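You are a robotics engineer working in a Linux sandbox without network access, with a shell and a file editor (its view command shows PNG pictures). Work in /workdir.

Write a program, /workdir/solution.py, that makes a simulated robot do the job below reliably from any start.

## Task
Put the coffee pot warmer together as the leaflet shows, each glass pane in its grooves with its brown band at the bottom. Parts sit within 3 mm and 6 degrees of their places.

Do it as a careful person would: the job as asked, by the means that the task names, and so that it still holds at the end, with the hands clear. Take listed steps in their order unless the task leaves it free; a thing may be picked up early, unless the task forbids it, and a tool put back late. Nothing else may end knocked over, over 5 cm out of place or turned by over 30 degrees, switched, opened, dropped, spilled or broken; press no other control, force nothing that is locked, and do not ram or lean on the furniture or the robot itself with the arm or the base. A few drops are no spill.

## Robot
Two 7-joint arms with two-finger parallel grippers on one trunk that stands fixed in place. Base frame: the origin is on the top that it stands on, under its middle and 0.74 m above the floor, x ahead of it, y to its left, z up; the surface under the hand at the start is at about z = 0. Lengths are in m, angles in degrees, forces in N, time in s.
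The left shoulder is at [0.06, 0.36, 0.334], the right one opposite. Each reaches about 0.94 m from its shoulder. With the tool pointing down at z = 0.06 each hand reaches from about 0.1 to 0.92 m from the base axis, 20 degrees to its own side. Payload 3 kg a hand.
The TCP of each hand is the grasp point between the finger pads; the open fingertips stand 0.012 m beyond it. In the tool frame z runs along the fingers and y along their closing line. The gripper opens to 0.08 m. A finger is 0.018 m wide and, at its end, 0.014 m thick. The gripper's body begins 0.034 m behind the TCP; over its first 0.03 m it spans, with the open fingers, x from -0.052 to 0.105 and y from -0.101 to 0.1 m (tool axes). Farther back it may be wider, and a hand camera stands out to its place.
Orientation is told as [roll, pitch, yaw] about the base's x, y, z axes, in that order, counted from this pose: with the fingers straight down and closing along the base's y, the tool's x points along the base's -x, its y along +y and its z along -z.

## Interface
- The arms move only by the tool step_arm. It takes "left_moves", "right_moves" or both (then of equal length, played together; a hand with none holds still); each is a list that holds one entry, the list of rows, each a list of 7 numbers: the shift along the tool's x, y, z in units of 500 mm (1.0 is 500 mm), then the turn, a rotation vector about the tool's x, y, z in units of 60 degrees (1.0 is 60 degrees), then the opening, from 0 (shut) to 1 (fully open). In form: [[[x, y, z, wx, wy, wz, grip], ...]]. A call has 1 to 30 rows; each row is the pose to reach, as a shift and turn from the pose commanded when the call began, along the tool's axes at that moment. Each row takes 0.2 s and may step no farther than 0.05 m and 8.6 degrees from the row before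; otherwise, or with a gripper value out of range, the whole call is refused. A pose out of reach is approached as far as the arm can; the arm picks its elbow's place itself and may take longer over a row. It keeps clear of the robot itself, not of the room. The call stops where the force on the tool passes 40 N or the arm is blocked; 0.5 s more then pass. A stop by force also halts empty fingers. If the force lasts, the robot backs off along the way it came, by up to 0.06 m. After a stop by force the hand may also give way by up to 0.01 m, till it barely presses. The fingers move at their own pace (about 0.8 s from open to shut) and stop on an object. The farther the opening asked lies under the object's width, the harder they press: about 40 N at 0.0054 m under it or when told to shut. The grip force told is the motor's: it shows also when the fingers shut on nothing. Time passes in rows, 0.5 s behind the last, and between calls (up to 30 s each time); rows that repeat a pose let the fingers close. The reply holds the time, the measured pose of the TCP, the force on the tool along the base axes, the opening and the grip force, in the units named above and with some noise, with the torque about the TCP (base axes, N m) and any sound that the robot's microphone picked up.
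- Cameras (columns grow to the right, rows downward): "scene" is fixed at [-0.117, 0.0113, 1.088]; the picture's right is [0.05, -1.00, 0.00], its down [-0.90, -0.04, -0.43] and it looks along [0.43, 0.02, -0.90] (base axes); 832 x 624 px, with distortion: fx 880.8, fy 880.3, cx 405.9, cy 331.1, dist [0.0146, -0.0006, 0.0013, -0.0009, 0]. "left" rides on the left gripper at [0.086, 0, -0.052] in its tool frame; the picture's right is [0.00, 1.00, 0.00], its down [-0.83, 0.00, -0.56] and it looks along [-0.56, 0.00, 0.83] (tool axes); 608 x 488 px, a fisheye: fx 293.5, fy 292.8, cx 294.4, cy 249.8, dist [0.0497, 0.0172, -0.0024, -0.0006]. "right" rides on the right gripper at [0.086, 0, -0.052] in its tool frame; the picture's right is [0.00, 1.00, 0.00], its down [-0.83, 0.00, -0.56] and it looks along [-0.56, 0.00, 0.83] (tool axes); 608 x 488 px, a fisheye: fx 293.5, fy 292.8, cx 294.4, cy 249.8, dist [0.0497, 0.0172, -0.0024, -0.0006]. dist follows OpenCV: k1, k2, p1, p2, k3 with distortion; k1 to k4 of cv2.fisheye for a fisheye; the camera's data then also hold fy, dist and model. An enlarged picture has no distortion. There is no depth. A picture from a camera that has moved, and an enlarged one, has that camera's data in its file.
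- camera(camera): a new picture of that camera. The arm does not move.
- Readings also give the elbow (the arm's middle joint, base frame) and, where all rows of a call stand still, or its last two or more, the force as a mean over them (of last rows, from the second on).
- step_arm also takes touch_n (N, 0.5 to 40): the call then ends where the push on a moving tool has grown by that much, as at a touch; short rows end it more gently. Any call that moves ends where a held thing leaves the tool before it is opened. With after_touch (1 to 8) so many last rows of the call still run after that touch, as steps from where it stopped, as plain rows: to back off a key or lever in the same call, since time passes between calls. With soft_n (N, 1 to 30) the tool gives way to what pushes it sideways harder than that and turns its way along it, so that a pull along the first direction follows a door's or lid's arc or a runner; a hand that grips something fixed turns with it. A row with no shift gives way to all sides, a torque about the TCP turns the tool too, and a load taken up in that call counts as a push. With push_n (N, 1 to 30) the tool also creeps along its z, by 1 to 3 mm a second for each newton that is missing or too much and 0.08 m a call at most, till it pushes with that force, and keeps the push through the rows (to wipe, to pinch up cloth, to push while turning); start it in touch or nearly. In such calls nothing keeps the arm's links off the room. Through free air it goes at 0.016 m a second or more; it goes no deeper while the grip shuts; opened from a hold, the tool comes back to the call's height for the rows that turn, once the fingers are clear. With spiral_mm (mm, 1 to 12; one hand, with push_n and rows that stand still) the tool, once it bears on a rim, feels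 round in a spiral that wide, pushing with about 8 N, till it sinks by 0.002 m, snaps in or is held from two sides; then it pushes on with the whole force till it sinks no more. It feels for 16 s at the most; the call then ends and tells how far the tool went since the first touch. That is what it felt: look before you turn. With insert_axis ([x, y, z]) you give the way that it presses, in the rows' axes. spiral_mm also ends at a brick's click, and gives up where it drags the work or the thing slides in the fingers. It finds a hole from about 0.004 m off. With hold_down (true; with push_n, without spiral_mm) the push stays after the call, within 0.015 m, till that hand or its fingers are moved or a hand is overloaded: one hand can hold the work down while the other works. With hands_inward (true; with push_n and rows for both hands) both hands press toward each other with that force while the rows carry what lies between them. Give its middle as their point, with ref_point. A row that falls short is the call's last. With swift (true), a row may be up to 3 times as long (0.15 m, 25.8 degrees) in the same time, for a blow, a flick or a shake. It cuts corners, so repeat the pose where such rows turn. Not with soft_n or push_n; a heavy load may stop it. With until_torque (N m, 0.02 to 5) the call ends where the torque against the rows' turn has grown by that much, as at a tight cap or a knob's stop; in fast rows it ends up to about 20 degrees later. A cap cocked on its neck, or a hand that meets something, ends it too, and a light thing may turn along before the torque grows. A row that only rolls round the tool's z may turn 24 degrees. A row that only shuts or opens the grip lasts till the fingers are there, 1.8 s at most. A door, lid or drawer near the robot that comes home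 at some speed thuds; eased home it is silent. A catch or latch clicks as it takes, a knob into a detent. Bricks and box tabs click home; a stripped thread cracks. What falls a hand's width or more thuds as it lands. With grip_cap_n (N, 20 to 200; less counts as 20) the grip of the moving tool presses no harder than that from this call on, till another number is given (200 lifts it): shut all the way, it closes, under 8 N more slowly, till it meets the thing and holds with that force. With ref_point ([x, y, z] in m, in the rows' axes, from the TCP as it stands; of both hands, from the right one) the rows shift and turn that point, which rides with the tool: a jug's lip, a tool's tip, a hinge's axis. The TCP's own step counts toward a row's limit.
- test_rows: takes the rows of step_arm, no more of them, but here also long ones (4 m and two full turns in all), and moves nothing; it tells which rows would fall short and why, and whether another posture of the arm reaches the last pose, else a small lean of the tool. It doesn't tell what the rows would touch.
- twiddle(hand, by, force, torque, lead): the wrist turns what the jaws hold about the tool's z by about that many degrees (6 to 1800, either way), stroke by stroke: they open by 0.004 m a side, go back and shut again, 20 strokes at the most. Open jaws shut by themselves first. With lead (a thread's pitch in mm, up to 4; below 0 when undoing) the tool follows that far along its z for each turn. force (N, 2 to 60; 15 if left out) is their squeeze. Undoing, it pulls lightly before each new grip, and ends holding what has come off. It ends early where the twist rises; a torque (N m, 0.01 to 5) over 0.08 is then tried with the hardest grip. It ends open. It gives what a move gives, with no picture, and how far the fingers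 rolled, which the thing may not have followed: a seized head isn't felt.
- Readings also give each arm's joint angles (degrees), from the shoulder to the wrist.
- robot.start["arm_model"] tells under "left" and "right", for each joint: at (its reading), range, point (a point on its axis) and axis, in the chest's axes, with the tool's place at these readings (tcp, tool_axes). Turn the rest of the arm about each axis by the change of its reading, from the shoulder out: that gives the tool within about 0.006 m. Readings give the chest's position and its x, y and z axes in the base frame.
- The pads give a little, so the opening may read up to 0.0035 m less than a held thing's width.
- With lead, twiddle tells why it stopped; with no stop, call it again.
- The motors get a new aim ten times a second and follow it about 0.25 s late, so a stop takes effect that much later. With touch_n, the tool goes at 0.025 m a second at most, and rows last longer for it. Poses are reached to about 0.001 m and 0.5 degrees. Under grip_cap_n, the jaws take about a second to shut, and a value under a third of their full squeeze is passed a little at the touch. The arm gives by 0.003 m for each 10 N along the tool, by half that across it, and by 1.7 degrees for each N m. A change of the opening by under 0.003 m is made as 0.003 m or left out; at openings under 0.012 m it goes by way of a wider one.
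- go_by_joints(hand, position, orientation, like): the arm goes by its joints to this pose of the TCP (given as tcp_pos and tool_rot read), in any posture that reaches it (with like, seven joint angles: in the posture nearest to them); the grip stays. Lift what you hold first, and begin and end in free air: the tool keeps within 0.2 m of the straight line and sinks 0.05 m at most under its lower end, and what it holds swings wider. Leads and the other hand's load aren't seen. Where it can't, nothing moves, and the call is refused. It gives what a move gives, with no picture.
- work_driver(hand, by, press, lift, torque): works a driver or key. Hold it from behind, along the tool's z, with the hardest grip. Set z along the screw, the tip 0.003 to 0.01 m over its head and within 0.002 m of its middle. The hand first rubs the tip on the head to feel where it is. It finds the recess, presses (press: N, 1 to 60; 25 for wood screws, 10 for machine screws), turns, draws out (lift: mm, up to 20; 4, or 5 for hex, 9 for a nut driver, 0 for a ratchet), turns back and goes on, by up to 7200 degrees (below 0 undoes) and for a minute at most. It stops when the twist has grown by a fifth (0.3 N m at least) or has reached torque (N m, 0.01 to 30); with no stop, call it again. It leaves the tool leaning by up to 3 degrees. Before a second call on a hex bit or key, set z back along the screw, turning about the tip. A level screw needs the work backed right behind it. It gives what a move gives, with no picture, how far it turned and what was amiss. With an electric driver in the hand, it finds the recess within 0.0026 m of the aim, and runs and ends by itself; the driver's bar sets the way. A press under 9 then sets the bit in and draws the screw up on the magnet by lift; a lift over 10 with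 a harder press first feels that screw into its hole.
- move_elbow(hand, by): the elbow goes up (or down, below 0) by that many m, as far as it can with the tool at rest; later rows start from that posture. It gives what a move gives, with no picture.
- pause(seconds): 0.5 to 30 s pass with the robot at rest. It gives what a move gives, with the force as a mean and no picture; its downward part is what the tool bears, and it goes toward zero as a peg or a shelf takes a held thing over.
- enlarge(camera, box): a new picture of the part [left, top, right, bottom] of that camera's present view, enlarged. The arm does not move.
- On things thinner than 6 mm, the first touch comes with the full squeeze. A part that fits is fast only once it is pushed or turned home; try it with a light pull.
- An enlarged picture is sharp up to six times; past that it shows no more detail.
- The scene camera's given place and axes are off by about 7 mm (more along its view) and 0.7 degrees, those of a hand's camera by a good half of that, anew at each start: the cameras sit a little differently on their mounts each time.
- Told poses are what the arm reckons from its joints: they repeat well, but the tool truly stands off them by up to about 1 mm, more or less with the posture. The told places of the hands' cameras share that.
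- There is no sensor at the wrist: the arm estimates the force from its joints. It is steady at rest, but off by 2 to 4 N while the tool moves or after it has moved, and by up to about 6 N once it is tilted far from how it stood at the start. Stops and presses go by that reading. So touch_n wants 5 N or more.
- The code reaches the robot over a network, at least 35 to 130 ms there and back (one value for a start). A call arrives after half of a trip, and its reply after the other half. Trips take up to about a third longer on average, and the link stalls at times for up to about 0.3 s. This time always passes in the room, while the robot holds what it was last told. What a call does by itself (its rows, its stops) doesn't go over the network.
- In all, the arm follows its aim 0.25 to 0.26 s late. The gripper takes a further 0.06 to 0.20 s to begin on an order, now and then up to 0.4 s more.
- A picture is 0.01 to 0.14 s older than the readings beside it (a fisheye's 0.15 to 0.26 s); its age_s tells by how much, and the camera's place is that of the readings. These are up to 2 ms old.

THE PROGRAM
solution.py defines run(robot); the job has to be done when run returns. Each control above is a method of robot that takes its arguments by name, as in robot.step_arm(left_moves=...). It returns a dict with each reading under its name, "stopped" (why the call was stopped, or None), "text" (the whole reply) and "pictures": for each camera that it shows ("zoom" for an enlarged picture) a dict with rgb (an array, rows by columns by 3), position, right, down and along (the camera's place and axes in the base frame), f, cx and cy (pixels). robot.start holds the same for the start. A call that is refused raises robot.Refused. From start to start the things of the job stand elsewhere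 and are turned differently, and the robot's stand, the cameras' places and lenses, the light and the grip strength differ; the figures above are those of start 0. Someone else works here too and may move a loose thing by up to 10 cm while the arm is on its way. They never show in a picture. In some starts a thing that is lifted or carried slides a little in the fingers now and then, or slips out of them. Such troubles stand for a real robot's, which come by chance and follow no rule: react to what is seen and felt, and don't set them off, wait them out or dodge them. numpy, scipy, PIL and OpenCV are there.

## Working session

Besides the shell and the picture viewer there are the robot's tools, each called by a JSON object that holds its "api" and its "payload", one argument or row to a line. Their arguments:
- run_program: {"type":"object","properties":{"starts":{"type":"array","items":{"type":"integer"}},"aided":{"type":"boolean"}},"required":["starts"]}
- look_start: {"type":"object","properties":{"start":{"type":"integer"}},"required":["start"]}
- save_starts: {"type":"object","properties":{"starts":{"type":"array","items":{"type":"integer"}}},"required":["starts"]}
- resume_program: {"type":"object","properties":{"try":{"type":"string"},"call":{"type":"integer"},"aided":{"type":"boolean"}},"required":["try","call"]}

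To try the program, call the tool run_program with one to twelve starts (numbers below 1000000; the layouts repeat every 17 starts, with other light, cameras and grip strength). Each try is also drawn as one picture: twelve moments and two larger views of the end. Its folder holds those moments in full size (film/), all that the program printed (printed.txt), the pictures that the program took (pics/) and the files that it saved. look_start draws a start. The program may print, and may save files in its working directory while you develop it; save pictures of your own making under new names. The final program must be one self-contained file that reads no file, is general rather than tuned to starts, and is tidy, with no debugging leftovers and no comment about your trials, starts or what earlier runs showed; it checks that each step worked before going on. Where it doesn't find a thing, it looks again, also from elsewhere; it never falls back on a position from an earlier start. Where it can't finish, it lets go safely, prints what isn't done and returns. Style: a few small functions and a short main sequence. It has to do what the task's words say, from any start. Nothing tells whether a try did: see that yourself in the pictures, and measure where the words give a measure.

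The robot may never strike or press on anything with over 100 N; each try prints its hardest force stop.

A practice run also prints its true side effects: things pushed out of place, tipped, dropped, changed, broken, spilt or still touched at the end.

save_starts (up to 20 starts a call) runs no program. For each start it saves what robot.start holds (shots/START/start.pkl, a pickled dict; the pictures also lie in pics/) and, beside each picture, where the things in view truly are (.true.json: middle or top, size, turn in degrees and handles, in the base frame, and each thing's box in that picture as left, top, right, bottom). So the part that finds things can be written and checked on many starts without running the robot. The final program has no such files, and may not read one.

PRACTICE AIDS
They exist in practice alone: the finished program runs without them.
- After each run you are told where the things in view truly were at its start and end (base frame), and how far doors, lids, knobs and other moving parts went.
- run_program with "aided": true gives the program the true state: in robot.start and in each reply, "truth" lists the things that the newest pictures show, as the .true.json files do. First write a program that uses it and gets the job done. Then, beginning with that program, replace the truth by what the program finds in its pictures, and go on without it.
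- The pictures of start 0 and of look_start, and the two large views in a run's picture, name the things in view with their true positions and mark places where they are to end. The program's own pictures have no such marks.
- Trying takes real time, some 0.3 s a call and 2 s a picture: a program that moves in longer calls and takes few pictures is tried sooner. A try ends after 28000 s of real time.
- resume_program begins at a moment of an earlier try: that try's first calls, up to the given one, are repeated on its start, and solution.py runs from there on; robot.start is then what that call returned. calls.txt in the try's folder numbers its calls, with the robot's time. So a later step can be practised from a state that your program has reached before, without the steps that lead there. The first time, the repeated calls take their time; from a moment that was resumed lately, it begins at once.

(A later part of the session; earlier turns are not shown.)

```bash
cd /workdir && for s in 106 113; do echo == $s; ls runs/030_start$s | head -20; tail -n 70 runs/030_start$s/log.txt | cut -c1-220; done
```

```text
== 106
calls.txt
film
film.png
fits.pkl
log.txt
pics
printed.txt
solution.py
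v001.pkl
v002.pkl
v003.pkl
v004.pkl
v005.pkl
v006.pkl
v007.pkl
v008.pkl
v009.pkl
v010.pkl
v011.pkl
v012.pkl
[694s c300]   search long pane 2 0.55 at[449.92  79.3    2.02 -56.34] 
[694s c300]   search short pane 2 0.55 at[305.63  37.15   5.96 106.83] 
[694s c300]   search short pane 2 0.46 at[374.66  58.85   1.84 -56.41] 
[719s c305]   search long pane 1 0.53 at[413.54  77.29   5.95 107.56] 
[719s c305]   search long pane 1 0.54 at[449.92  79.3    2.02 -56.34] 
[719s c305]   search long pane 2 0.53 at[413.54  77.29   5.95 107.56] 
[719s c305]   search long pane 2 0.54 at[449.92  79.3    2.02 -56.34] 
[719s c305]   search short pane 2 0.56 at[305.63  37.15   5.96 106.83] 
[719s c305]   search short pane 2 0.48 at[363.34  64.88   1.98 -56.58] 
[758s c313]   search long pane 1 0.58 at[413.83  74.86   5.92 107.48] 
[758s c313]   search long pane 1 0.48 at[449.92  79.3    2.02 -56.34] 
[758s c313]   search long pane 2 0.37 at[362.43  46.25   5.88  14.54] 
[758s c313]   search long pane 2 0.49 at[374.8   56.85   1.49  81.87] 
[758s c313]   search short pane 2 0.56 at[305.63  37.15   5.96 106.83] 
[758s c313]   search short pane 2 0.47 at[375.89  62.28   1.65 -55.95] 
[798s c321]   search long pane 2 0.37 at[362.43  46.25   5.88  14.54] 
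[798s c321]   search long pane 2 0.49 at[374.8   56.85   1.49  81.87] 
[798s c321]   search short pane 2 0.56 at[305.63  37.15   5.96 106.83] 
[798s c321]   search short pane 2 0.47 at[375.89  62.28   1.65 -55.95] 
[828s c329]   search long pane 2 0.37 at[362.43  46.25   5.88  14.54] 
[828s c329]   search long pane 2 0.49 at[374.8   56.85   1.49  81.87] 
[828s c329]   search short pane 2 0.56 at[305.63  37.15   5.96 106.83] 
[828s c329]   search short pane 2 0.46 at[379.69  58.83   1.8  -58.5 ] 
[861s c333]   v53 settle long pane 1 0.34 d[-2.31 -2.57 -0.2  -0.51  0.1   2.68] 
[861s c333] TROUBLE the long pane 1 is no longer where it was
[870s c338] grip left 80 -> 79.9 F0.1 at[354.6 390.5 349.4]
[904s c358]   search base 0.71 at[ 315.05 -130.45   -0.09  -90.04] 
[904s c358]   search frame 0.83 at[ 431.56 -307.68   -0.06  -85.79] 
[904s c358]   search leaflet 0.78 at[ 637.99 -169.36   -0.    -88.12] 
[904s c358]   search bar stand 0.73 at[ 275.73 -320.34   -0.01  179.91] 
[904s c358]   search long pane 1 0.53 at[418.9   73.19   5.84 107.58] 
[904s c358]   search long pane 1 0.55 at[374.83  56.22   1.52  81.71] 
[904s c358]   search long pane 2 0.53 at[418.9   73.19   5.84 107.58] 
[904s c358]   search long pane 2 0.55 at[374.83  56.22   1.52  81.71] 
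[904s c358]   search short pane 1 0.78 at[337.44  47.95   5.97 107.44] 
[904s c358]   search short pane 2 0.54 at[302.59  36.25   5.97 107.2 ] 
[904s c358]   search short pane 2 0.43 at[363.84  56.17   1.94 -54.3 ] 
[904s c358]   search long bar 0.72 at[ 107.96 -180.2    -0.15   34.09] 
[904s c358]   search short bar 0.83 at[164.68 135.79  -0.11   0.15] 
[941s c363]   search long pane 1 0.55 at[415.33  71.3    6.01 107.51] 
[941s c363]   search long pane 1 0.55 at[449.73  79.27   2.02 -56.34] 
[941s c363]   search long pane 2 0.55 at[415.33  71.3    6.01 107.51] 
[941s c363]   search long pane 2 0.55 at[449.73  79.27   2.02 -56.34] 
[941s c363]   search short pane 2 0.57 at[302.59  36.25   5.97 107.2 ] 
[941s c363]   search short pane 2 0.45 at[376.38  68.29   1.89 -55.91] 
[968s c368]   search long pane 1 0.55 at[415.33  71.3    6.01 107.51] 
[968s c368]   search long pane 1 0.54 at[449.73  79.27   2.02 -56.34] 
[968s c368]   search long pane 2 0.55 at[415.33  71.3    6.01 107.51] 
[968s c368]   search long pane 2 0.54 at[449.73  79.27   2.02 -56.34] 
[968s c368]   search short pane 2 0.58 at[302.59  36.25   5.97 107.2 ] 
[968s c368]   search short pane 2 0.45 at[363.64  56.86   2.08 -55.72] 
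[1012s c376]   search long pane 1 0.57 at[413.69  74.33   5.83 107.44] 
[1012s c376]   search long pane 1 0.47 at[449.73  79.25   2.02 -56.34] 
[1012s c376]   search long pane 2 0.57 at[413.69  74.33   5.83 107.44] 
[1012s c376]   search long pane 2 0.47 at[449.73  79.25   2.02 -56.34] 
[1052s c384]   search long pane 1 0.57 at[413.69  74.33   5.83 107.44] 
[1052s c384]   search long pane 1 0.47 at[449.73  79.25   2.02 -56.34] 
[1052s c384]   search long pane 2 0.57 at[413.69  74.33   5.83 107.44] 
[1052s c384]   search long pane 2 0.47 at[449.73  79.25   2.02 -56.34] 
[1096s c392]   search long pane 1 0.57 at[413.69  74.33   5.83 107.44] 
[1096s c392]   search long pane 1 0.47 at[449.73  79.25   2.02 -56.34] 
[1096s c392]   search long pane 2 0.34 at[ 361.06   50.15    5.83 -157.15] 
[1096s c392]   search long pane 2 0.48 at[449.52  79.86   2.02 -56.27] 
[1134s c396]   v63 settle long pane 1 0.67 d[-1.96  1.    0.02  4.57  0.04  0.11] 
[1137s c399]   v64 settle long pane 1 0.68 d[ 0.12  0.04  0.09 -0.01  0.03 -0.08] 
[1141s c401]     move True z68.6 off[-0.84 -0.11  0.59] goal F[-0.9, -2.1, 3.2] w17.5
[1148s c403] grip left 0 -> 12.8 F43.8 at[419.9  73.6  72.1]
[1151s c405] grip left 17 -> 16.7 F0.0 at[419.2  73.2  73.2]
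[1151s c405] TROUBLE the fingers did not close on the long pane 1
[1159s c408] real 2022s cpu 588s
== 113
calls.txt
film
film.png
fits.pkl
log.txt
pics
printed.txt
solution.py
v001.pkl
v002.pkl
v003.pkl
v004.pkl
v005.pkl
v006.pkl
v007.pkl
v008.pkl
v009.pkl
v010.pkl
v011.pkl
v012.pkl
[609s c312]   search bar stand 0.73 at[ 276.45 -271.79   -0.03   -0.35] 
[609s c312]   search short pane 1 0.55 at[ 384.89  128.55    6.02 -114.26] 
[609s c312]   search short pane 1 0.56 at[413.75 119.5    2.01 -86.83] 
[609s c312]   search short pane 2 0.55 at[ 384.89  128.55    6.02 -114.26] 
[609s c312]   search short pane 2 0.56 at[413.75 119.5    2.01 -86.83] 
[609s c312]   search long bar 0.79 at[ 146.08 -133.6    -0.18   79.82] 
[609s c312]   search short bar 0.72 at[ 212.56 -220.02   -0.09 -101.15] 
[646s c317]   search short pane 1 0.56 at[384.89 128.55   6.02  65.73] 
[646s c317]   search short pane 1 0.55 at[413.84 119.66   2.03 -86.72] 
[646s c317]   search short pane 2 0.56 at[384.89 128.55   6.02  65.73] 
[646s c317]   search short pane 2 0.55 at[413.84 119.66   2.03 -86.72] 
[664s c322]   search short pane 1 0.56 at[384.89 128.55   6.02  65.73] 
[664s c322]   search short pane 1 0.55 at[413.84 119.66   2.03 -86.72] 
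[664s c322]   search short pane 2 0.56 at[384.89 128.55   6.02  65.73] 
[664s c322]   search short pane 2 0.55 at[413.84 119.66   2.03 -86.72] 
[696s c330]   search short pane 1 0.58 at[384.73 130.41   5.92  65.72] 
[696s c330]   search short pane 1 0.52 at[459.57 104.67   1.78 -86.85] 
[696s c330]   search short pane 2 0.47 at[341.54 140.3    6.01  65.82] 
[696s c330]   search short pane 2 0.48 at[414.   119.96   2.02 -86.57] 
[729s c338]   search short pane 2 0.47 at[341.54 140.3    6.01  65.82] 
[729s c338]   search short pane 2 0.48 at[414.   119.96   2.02 -86.57] 
[753s c346]   search short pane 2 0.47 at[341.54 140.3    6.01  65.82] 
[753s c346]   search short pane 2 0.51 at[413.99 119.97   2.01 -86.57] 
[788s c354]   v55 settle short pane 1 0.68 d[-1.35  6.7  -0.24  6.18  0.05 -0.12] 
[792s c357]   v56 settle short pane 1 0.84 d[-0.25 -0.    0.26  0.06 -0.05  0.12] 
[795s c359]     move True z68.6 off[-0.34  0.89  0.13] goal F[-0.3, 0.1, 3.1] w17.6
[802s c361] grip right 0 -> 13.6 F24.0 at[384.3 130.   71.1]
[806s c363] grip right 17 -> 16.5 F0.0 at[385.1 129.3  73. ]
[806s c363] TROUBLE the fingers did not close on the short pane 1
[843s c379] grip right 80 -> 79.5 F0.1 at[354.2 130.1 349.6]
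[858s c391]   search base 0.73 at[315.68 -81.88  -0.06  89.85] 
[858s c391]   search frame 0.80 at[ 428.63 -260.5    -0.01  -93.86] 
[858s c391]   search leaflet 0.77 at[ 634.91 -140.27   -0.    -93.24] 
[858s c391]   search bar stand 0.73 at[ 276.22 -271.74   -0.11 -179.95] 
[858s c391]   search short pane 1 0.57 at[388.59 127.01   6.02  65.69] 
[858s c391]   search short pane 1 0.58 at[419.43 116.39   1.95 -87.  ] 
[858s c391]   search short pane 2 0.57 at[388.59 127.01   6.02  65.69] 
[858s c391]   search short pane 2 0.00 at[0. 0. 2. 0.] 
[858s c391]   search long bar 0.79 at[ 145.93 -133.55   -0.17   79.8 ] 
[858s c391]   search short bar 0.74 at[ 212.45 -219.82   -0.1  -101.16] 
[896s c396]   v61 settle short pane 1 0.28 d[-4.34 -0.53  5.05  0.01 -0.42  0.  ] 
[896s c396] TOOK short pane 1 None
[896s c396] TROUBLE the short pane 1 cannot be reached
[947s c422]   search base 0.73 at[315.69 -81.61  -0.08  89.89] 
[947s c422]   search frame 0.81 at[ 428.97 -260.76    0.06  -93.87] 
[947s c422]   search leaflet 0.78 at[ 634.84 -139.86    0.    -93.23] 
[947s c422]   search bar stand 0.72 at[ 276.05 -271.56    0.03   -0.23] 
[947s c422]   search short pane 1 0.58 at[ 388.82  126.71    6.02 -114.16] 
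[947s c422]   search short pane 1 0.55 at[419.66 116.49   1.99 -86.78] 
[947s c422]   search short pane 2 0.43 at[ 350.72  148.5     6.01 -114.22] 
[947s c422]   search short pane 2 0.50 at[419.8  116.74   2.02 -86.64] 
[947s c422]   search long bar 0.79 at[ 146.   -133.39   -0.15   79.82] 
[947s c422]   search short bar 0.73 at[ 212.81 -219.92   -0.1  -101.16] 
[984s c427]   search short pane 2 0.50 at[ 350.72  148.5     6.01 -114.21] 
[984s c427]   search short pane 2 0.54 at[424.21 126.43   1.98 -86.33] 
[1000s c432]   search short pane 2 0.50 at[ 350.72  148.5     6.01 -114.21] 
[1000s c432]   search short pane 2 0.54 at[424.21 126.43   1.98 -86.33] 
[1024s c440]   search short pane 2 0.43 at[348.31 139.86   6.01  65.5 ] 
[1024s c440]   search short pane 2 0.52 at[414.13 115.67   2.03 -86.94] 
[1050s c448]   search short pane 2 0.43 at[348.31 139.86   6.01  65.5 ] 
[1050s c448]   search short pane 2 0.52 at[414.13 115.67   2.03 -86.94] 
[1075s c456]   search short pane 2 0.43 at[348.31 139.86   6.01  65.5 ] 
[1075s c456]   search short pane 2 0.52 at[414.13 115.67   2.03 -86.94] 
[1115s c464]   v71 settle short pane 1 0.60 d[-0.29 -5.53 -0.27 -3.65 -0.02 -0.3 ] 
[1119s c467]   v72 settle short pane 1 0.84 d[-0.15 -0.27  0.14 -0.43 -0.03  0.3 ] 
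[1122s c469]     move True z68.8 off[-0.73  0.31  0.64] goal F[-1.3, 1.1, 3.1] w17.3
[1129s c471] grip right 0 -> 13.1 F23.8 at[389.9 127.5  71.7]
[1133s c473] grip right 17 -> 17.0 F0.0 at[389.8 127.4  73.6]
[1133s c473] TROUBLE the fingers did not close on the short pane 1
[1142s c476] real 1912s cpu 396s
```

```bash
cd /workdir && for s in 106 113; do echo == $s; grep -n -B14 -A16 "slipped" runs/030_start$s/log.txt | cut -c1-200 | head -60; done
```

```text
== 106
94-[352s c175]     move True z57.1 off[-0.12  0.26  0.31] goal F[1.0, 0.0, -0.4] w52.0
95-[353s c176]     move True z52.1 off[-0.12  0.36  2.11] goal F[-0.5, -0.9, 7.7] w52.0
96-[356s c178] grip right 66 -> 66.1 F0.1 at[ 315.2 -129.2   54.2]
97-[360s c181] elbow [ -86.8    4.3  125.7  165.8  -11.9   17.4 -129.8]
98-[362s c183]   v31 settle base 0.76 d[ 0.28  0.31 -0.05  0.09 -0.05 -0.01] 
99-[362s c183]   v31 settle chimney 0.73 d[-0.33 -0.79  0.19 -0.47  0.01  0.  ] 
100-[362s c183] FITTED chimney [-0.52 -0.6   0.    0.    0.   -0.  ]
101-[384s c191]   v32 settle long pane 1 0.82 d[-0.79 -0.9   0.09 -1.11  0.03  0.11] 
102-[388s c194]   v33 settle long pane 1 0.89 d[ 0.13 -0.71  0.04 -0.45  0.12 -0.23] 
103-[392s c196]     move True z69.0 off[0.04 0.01 0.02] goal F[0.7, -0.1, 1.6] w16.7
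104-[394s c198] grip left 0 -> 3.4 F43.6 at[375.5  60.3  69. ]
105-[395s c199] TOOK long pane 1 ('left', np.float64(5.3), np.float64(0.0), array([ 0.,  0., 63.,  0., -0.,  0.]))
106-[396s c200] STOP step_arm stopped in row 4 (left hand): the held thing left the tool; the commanded pose is now the measured one | []
107-[396s c200]     move False z186.6 off[ 1.14 -0.19 -0.03] goal[ -9.09 190.44  -2.33] F[0.5, -1.5, -1.7] w0.0 q[-23.3 -11.9  68.4 148.   18.8  38.3 -43.1]
108:[396s c200] TROUBLE the long pane 1 slipped out of the fingers
109-[405s c205] grip left 80 -> 79.9 F0.0 at[354.4 390.3 349.7]
110-[426s c215] grip right 80 -> 79.9 F0.1 at[353.6 130.2 350. ]
111-[441s c227]   search base 0.73 at[ 315.33 -130.29   -0.24  -90.07] 
112-[441s c227]   search frame 0.83 at[ 431.22 -307.36    0.03  -85.77] 
113-[441s c227]   search leaflet 0.76 at[ 638.1  -169.3    -0.    -88.14] 
114-[441s c227]   search bar stand 0.71 at[ 275.8  -320.94    0.16   -0.01] 
115-[441s c227]   search long pane 1 0.55 at[415.68  71.15   6.01 107.51] 
116-[441s c227]   search long pane 1 0.57 at[374.87  56.25   1.48  81.81] 
117-[441s c227]   search long pane 2 0.55 at[415.68  71.15   6.01 107.51] 
118-[441s c227]   search long pane 2 0.36 at[ 70.85 609.02   2.02  -0.21] 
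119-[441s c227]   search short pane 1 0.79 at[337.5   47.9    5.97 107.5 ] 
120-[441s c227]   search short pane 2 0.48 at[302.29  36.22   5.98 104.38] 
121-[441s c227]   search short pane 2 0.42 at[363.87  56.88   1.86 -54.27] 
122-[441s c227]   search long bar 0.72 at[ 107.31 -179.83   -0.16   34.08] 
123-[441s c227]   search long bar 0.57 at[ 110.73 -185.12    2.43 -107.83] 
124-[441s c227]   search short bar 0.85 at[ 164.51  135.58   -0.11 -179.84] 
== 113
136-[505s c256]     move True z81.4 off[ 0.14 -0.13  0.3 ] goal F[-0.4, 1.7, -0.5] w3.7
137-[507s c257]     move True z76.4 off[ 0.04 -0.33  0.8 ] goal F[1.8, 0.8, 2.1] w3.7
138-[509s c259] grip left 17 -> 16.6 F0.0 at[359.1 -80.1  76.2]
139-[512s c262] elbow [-105.2  -17.5  161.6  130.8    9.6   33.2  -40.9]
140-[516s c265]   v43 settle base 0.66 d[-0.03  0.06 -0.32  0.04 -0.08  0.02] 
141-[516s c265]   v43 settle long pane 2 0.62 d[-0.74 -0.1  -0.03 -0.04  0.39  0.42] 
142-[516s c265] FITTED long pane 2 [-0.74 -0.1   0.    0.    0.    0.42]
143-[538s c273]   v44 settle short pane 1 0.71 d[-6.8  -2.3  -0.2  -0.4  -0.02  0.1 ] 
144-[542s c276]   v45 settle short pane 1 0.68 d[ 0.1   0.15  0.1   0.03  0.01 -0.  ] 
145-[546s c278]     move True z68.9 off[-0.02 -0.08 -0.07] goal F[1.7, -1.0, 1.0] w17.3
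146-[548s c280] grip right 0 -> 3.5 F24.4 at[341.9 148.2  68.8]
147-[549s c281] TOOK short pane 1 ('right', np.float64(4.8), np.float64(0.0), array([  0.,   0.,  63.,   0.,  -0., 180.]))
148-[550s c282] STOP step_arm stopped in row 4 (right hand): the held thing left the tool; the commanded pose is now the measured one | []
149-[550s c282]     move False z186.7 off[-0.42 -0.78  0.08] goal[ 26.58 136.62  -2.11] F[1.0, -0.9, 0.2] w0.0 q[  6.1  29.3  57.9 118.4 -32.9  50.   16.2]
150:[550s c282] TROUBLE the short pane 1 slipped out of the fingers
151-[572s c290] grip left 80 -> 80.0 F0.0 at[354.3 390.2 350.2]
152-[594s c300] grip right 80 -> 79.5 F0.2 at[354.  129.9 349.3]
153-[609s c312]   search base 0.73 at[315.85 -81.94   0.13 -90.12] 
154-[609s c312]   search frame 0.80 at[ 428.69 -260.73   -0.     86.12] 
155-[609s c312]   search leaflet 0.77 at[ 634.9  -140.25    0.    -93.23] 
156-[609s c312]   search bar stand 0.73 at[ 276.45 -271.79   -0.03   -0.35] 
157-[609s c312]   search short pane 1 0.55 at[ 384.89  128.55    6.02 -114.26] 
158-[609s c312]   search short pane 1 0.56 at[413.75 119.5    2.01 -86.83] 
159-[609s c312]   search short pane 2 0.55 at[ 384.89  128.55    6.02 -114.26] 
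160-[609s c312]   search short pane 2 0.56 at[413.75 119.5    2.01 -86.83] 
161-[609s c312]   search long bar 0.79 at[ 146.08 -133.6    -0.18   79.82] 
162-[609s c312]   search short bar 0.72 at[ 212.56 -220.02   -0.09 -101.15] 
163-[646s c317]   search short pane 1 0.56 at[384.89 128.55   6.02  65.73] 
164-[646s c317]   search short pane 1 0.55 at[413.84 119.66   2.03 -86.72] 
165-[646s c317]   search short pane 2 0.56 at[384.89 128.55   6.02  65.73] 
166-[646s c317]   search short pane 2 0.55 at[413.84 119.66   2.03 -86.72] 
```

```bash
cd /workdir && export OMP_NUM_THREADS=1 && python dev/show.py 30:106 53r 63r 64r 60r
```

```text
(no output)
```

View /workdir/tmp/show.png

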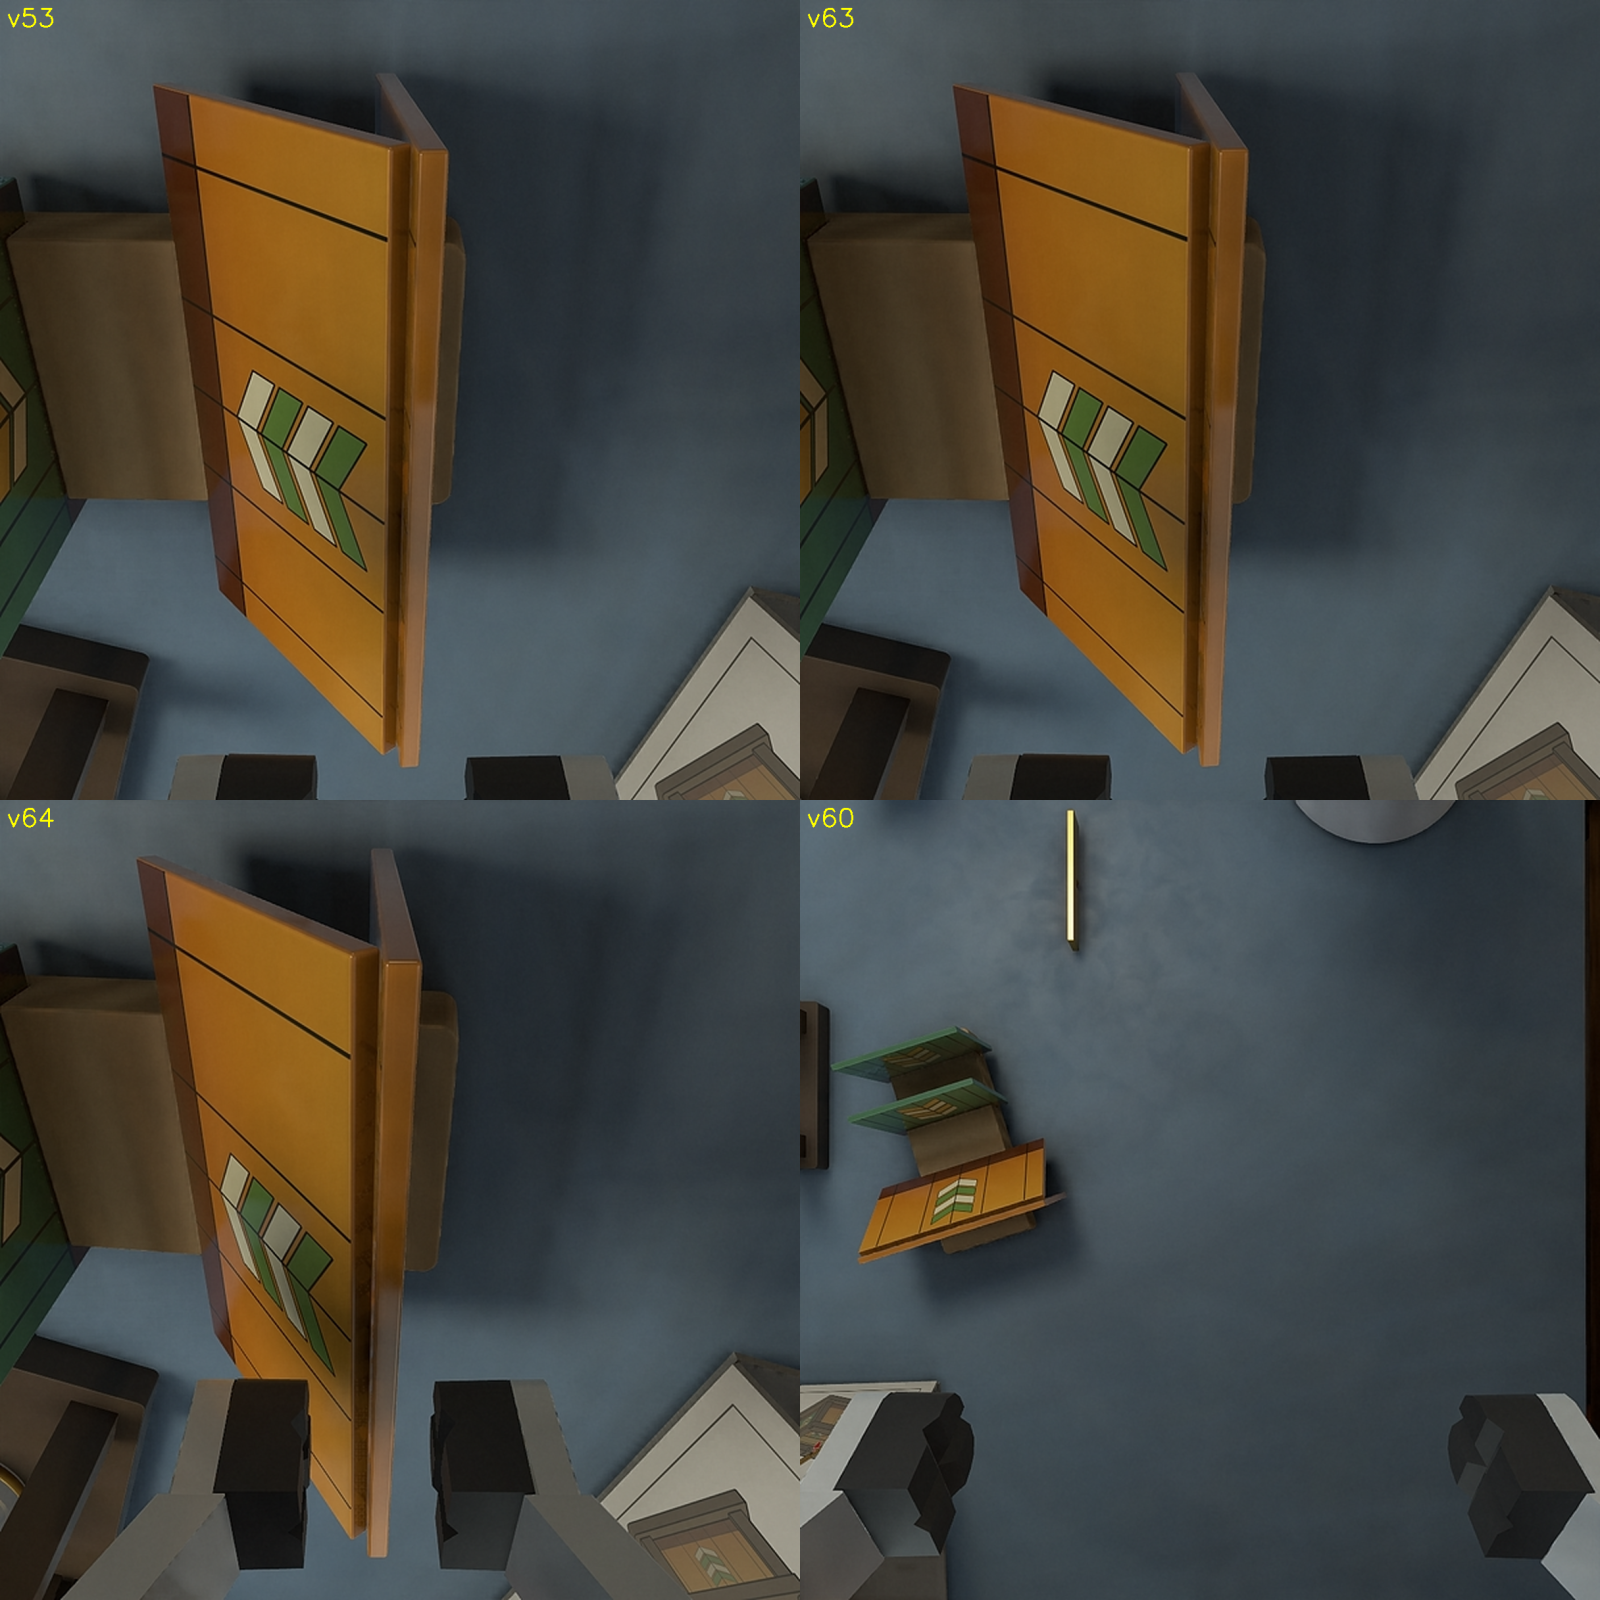

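```bash
cd /workdir && grep -n "short bar\|TROUBLE" runs/030_start109/log.txt | cut -c1-180 | tail -40; echo; grep -n -B3 -A3 "TROUBLE" runs/030_start102/log.txt | cut -c1-180 | head -30; grep -n "short bar" runs/030_start102/log.txt | cut -c1-150 | head; echo; grep -n "short bar\|TROUBLE" runs/030_start112/log.txt | cut -c1-150 | head -12
```

```text
34:[107s c59]   search short bar 0.76 at[101.1   81.46  -0.05  39.25] 
199:[515s c309] TROUBLE the long pane 1 does not go into its place
220:[585s c349]   search short bar 0.76 at[101.28  81.15  -0.06  39.28] 
334:[919s c552]   v89 settle short bar 0.36 d[-0.68 -1.34 -1.11  0.07  0.01 -0.07] 
335:[919s c552] TROUBLE the short bar is no longer where it was
341:[974s c582]   search short bar 0.74 at[101.53  81.32  -0.04  39.24] 
342:[1008s c587]   v94 settle short bar 0.37 d[-0.99 -1.17 -1.35  0.06  0.02  0.07] 
343:[1008s c587] TROUBLE the short bar is no longer where it was
348:[1061s c615]   search short bar 0.73 at[101.49  81.35  -0.07  39.25] 
349:[1094s c620]   v99 settle short bar 0.35 d[-0.8  -1.57 -1.23 -0.07 -0.    0.2 ] 
350:[1094s c620] TROUBLE the short bar is no longer where it was
355:[1149s c648]   search short bar 0.74 at[101.46  81.47  -0.05  39.26] 
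356:[1180s c653]   v104 settle short bar 0.34 d[-0.91 -1.44 -1.13  0.06  0.04 -0.06] 
357:[1180s c653] TROUBLE the short bar is no longer where it was

194-[570s c353]   v57 settle long bar 0.82 d[-0.06  0.11  0.82  1.44 -0.08 -0.1 ] 
195-[570s c353] FITTED long bar [-0.25 -0.57  0.    0.    0.   -0.08]
196-[580s c358]   v58 settle short bar 0.34 d[ 2.95  0.07 -0.87 -0.02  0.03 -0.37] 
197:[580s c358] TROUBLE the short bar is no longer where it was
198-[590s c363] grip left 80 -> 79.9 F0.1 at[354.  390.1 350.1]
199-[610s c373] grip right 80 -> 79.9 F0.1 at[353.6 129.8 350.1]
200-[624s c385]   search base 0.73 at[317.62 -28.71  -0.45 -89.7 ] 
31:[104s c59]   search short bar 0.80 at[ 134.48  -55.93   -0.12 -173.69] 
196:[580s c358]   v58 settle short bar 0.34 d[ 2.95  0.07 -0.87 -0.02  0.03 -0.37] 
197:[580s c358] TROUBLE the short bar is no longer where it was
203:[624s c385]   search short bar 0.79 at[ 134.19  -55.85   -0.12 -173.69] 
204:[669s c393]   v63 settle short bar 0.59 d[ 2.5  -0.37 -0.9   0.18 -0.01 -0.07] 
205:[674s c396]   v64 settle short bar 0.55 d[-0.18 -0.07  0.2   0.02  0.11  0.09] 
208:[681s c401] TOOK short bar ('left', np.float64(6.6), np.float64(0.0), array([-16.8,   0. ,  15. ,   0. ,  -0. , 180. ]))
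209:[686s c404]   v65 find_in_fingers short bar 0.77 d[ 0.77 -0.07  0.96 -0.29  0.11  0.48] 
211:[689s c408]   v66 find_in_fingers short bar 0.68 d[ 0.97 -0.13  1.04  0.26  0.08  0.51] 
220:[703s c420]   v67 settle short bar 0.80 d[ 0.13  0.72  0.42  0.48  0.23 -0.2 ] 

32:[109s c59]   search short bar 0.69 at[ 155.03 -228.52   -0.05  124.07] 
33:[109s c59]   search short bar 0.56 at[ 45.43 284.14   2.48  -7.54] 
210:[645s c377]   v62 settle short bar 0.22 d[-5.97  3.68  0.15 -0.04 -0.   -1.36] 
211:[645s c377] TROUBLE the short bar is no longer where it was
217:[692s c404]   search short bar 0.70 at[ 155.26 -228.34   -0.05  -55.87] 
218:[692s c404]   search short bar 0.69 at[ 14.6  289.66   2.49  -8.25] 
219:[744s c412]   v67 settle short bar 0.54 d[ 1.79  2.87 -0.56  0.02  0.03 -1.3 ] 
220:[748s c415]   v68 settle short bar 0.50 d[ 0.04  0.2   0.3  -0.    0.04  0.01] 
223:[754s c420] TOOK short bar ('left', np.float64(18.2), np.float64(-13.0), array([-26.42,   0.  ,  23.62, -37.42,   0.  , 176.07]))
224:[765s c424]   v69 find_in_fingers short bar 0.65 d[ 0.22 -0.37 -0.37 -0.09 -0.03  0.28] 
226:[768s c428]   v70 find_in_fingers short bar 0.69 d[ 0.18 -0.08 -0.34 -0.04 -0.03  0.23] 
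235:[783s c440]   v71 settle short bar 0.77 d[ 0.11  1.01 -0.76  0.5  -0.18 -0.28] 
```

```bash
cd /workdir && export OMP_NUM_THREADS=1 && python dev/show.py 30:109 89 94 && cp tmp/show.png tmp/a.png && python dev/show.py 30:102 58 63 && cp tmp/show.png tmp/b.png && python dev/show.py 30:112 62 67 && cp tmp/show.png tmp/c.png && python -c "
import cv2,numpy as np
ims=[cv2.imread(f'tmp/{n}.png') for n in 'abc']
ims=[i[:800] for i in ims]
print([i.shape for i in ims])
cv2.imwrite('tmp/show.png',cv2.resize(np.vstack(ims),None,fx=.8,fy=.8,interpolation=cv2.INTER_AREA))"
```

```text
[(800, 1600, 3), (800, 1600, 3), (800, 1600, 3)]
```

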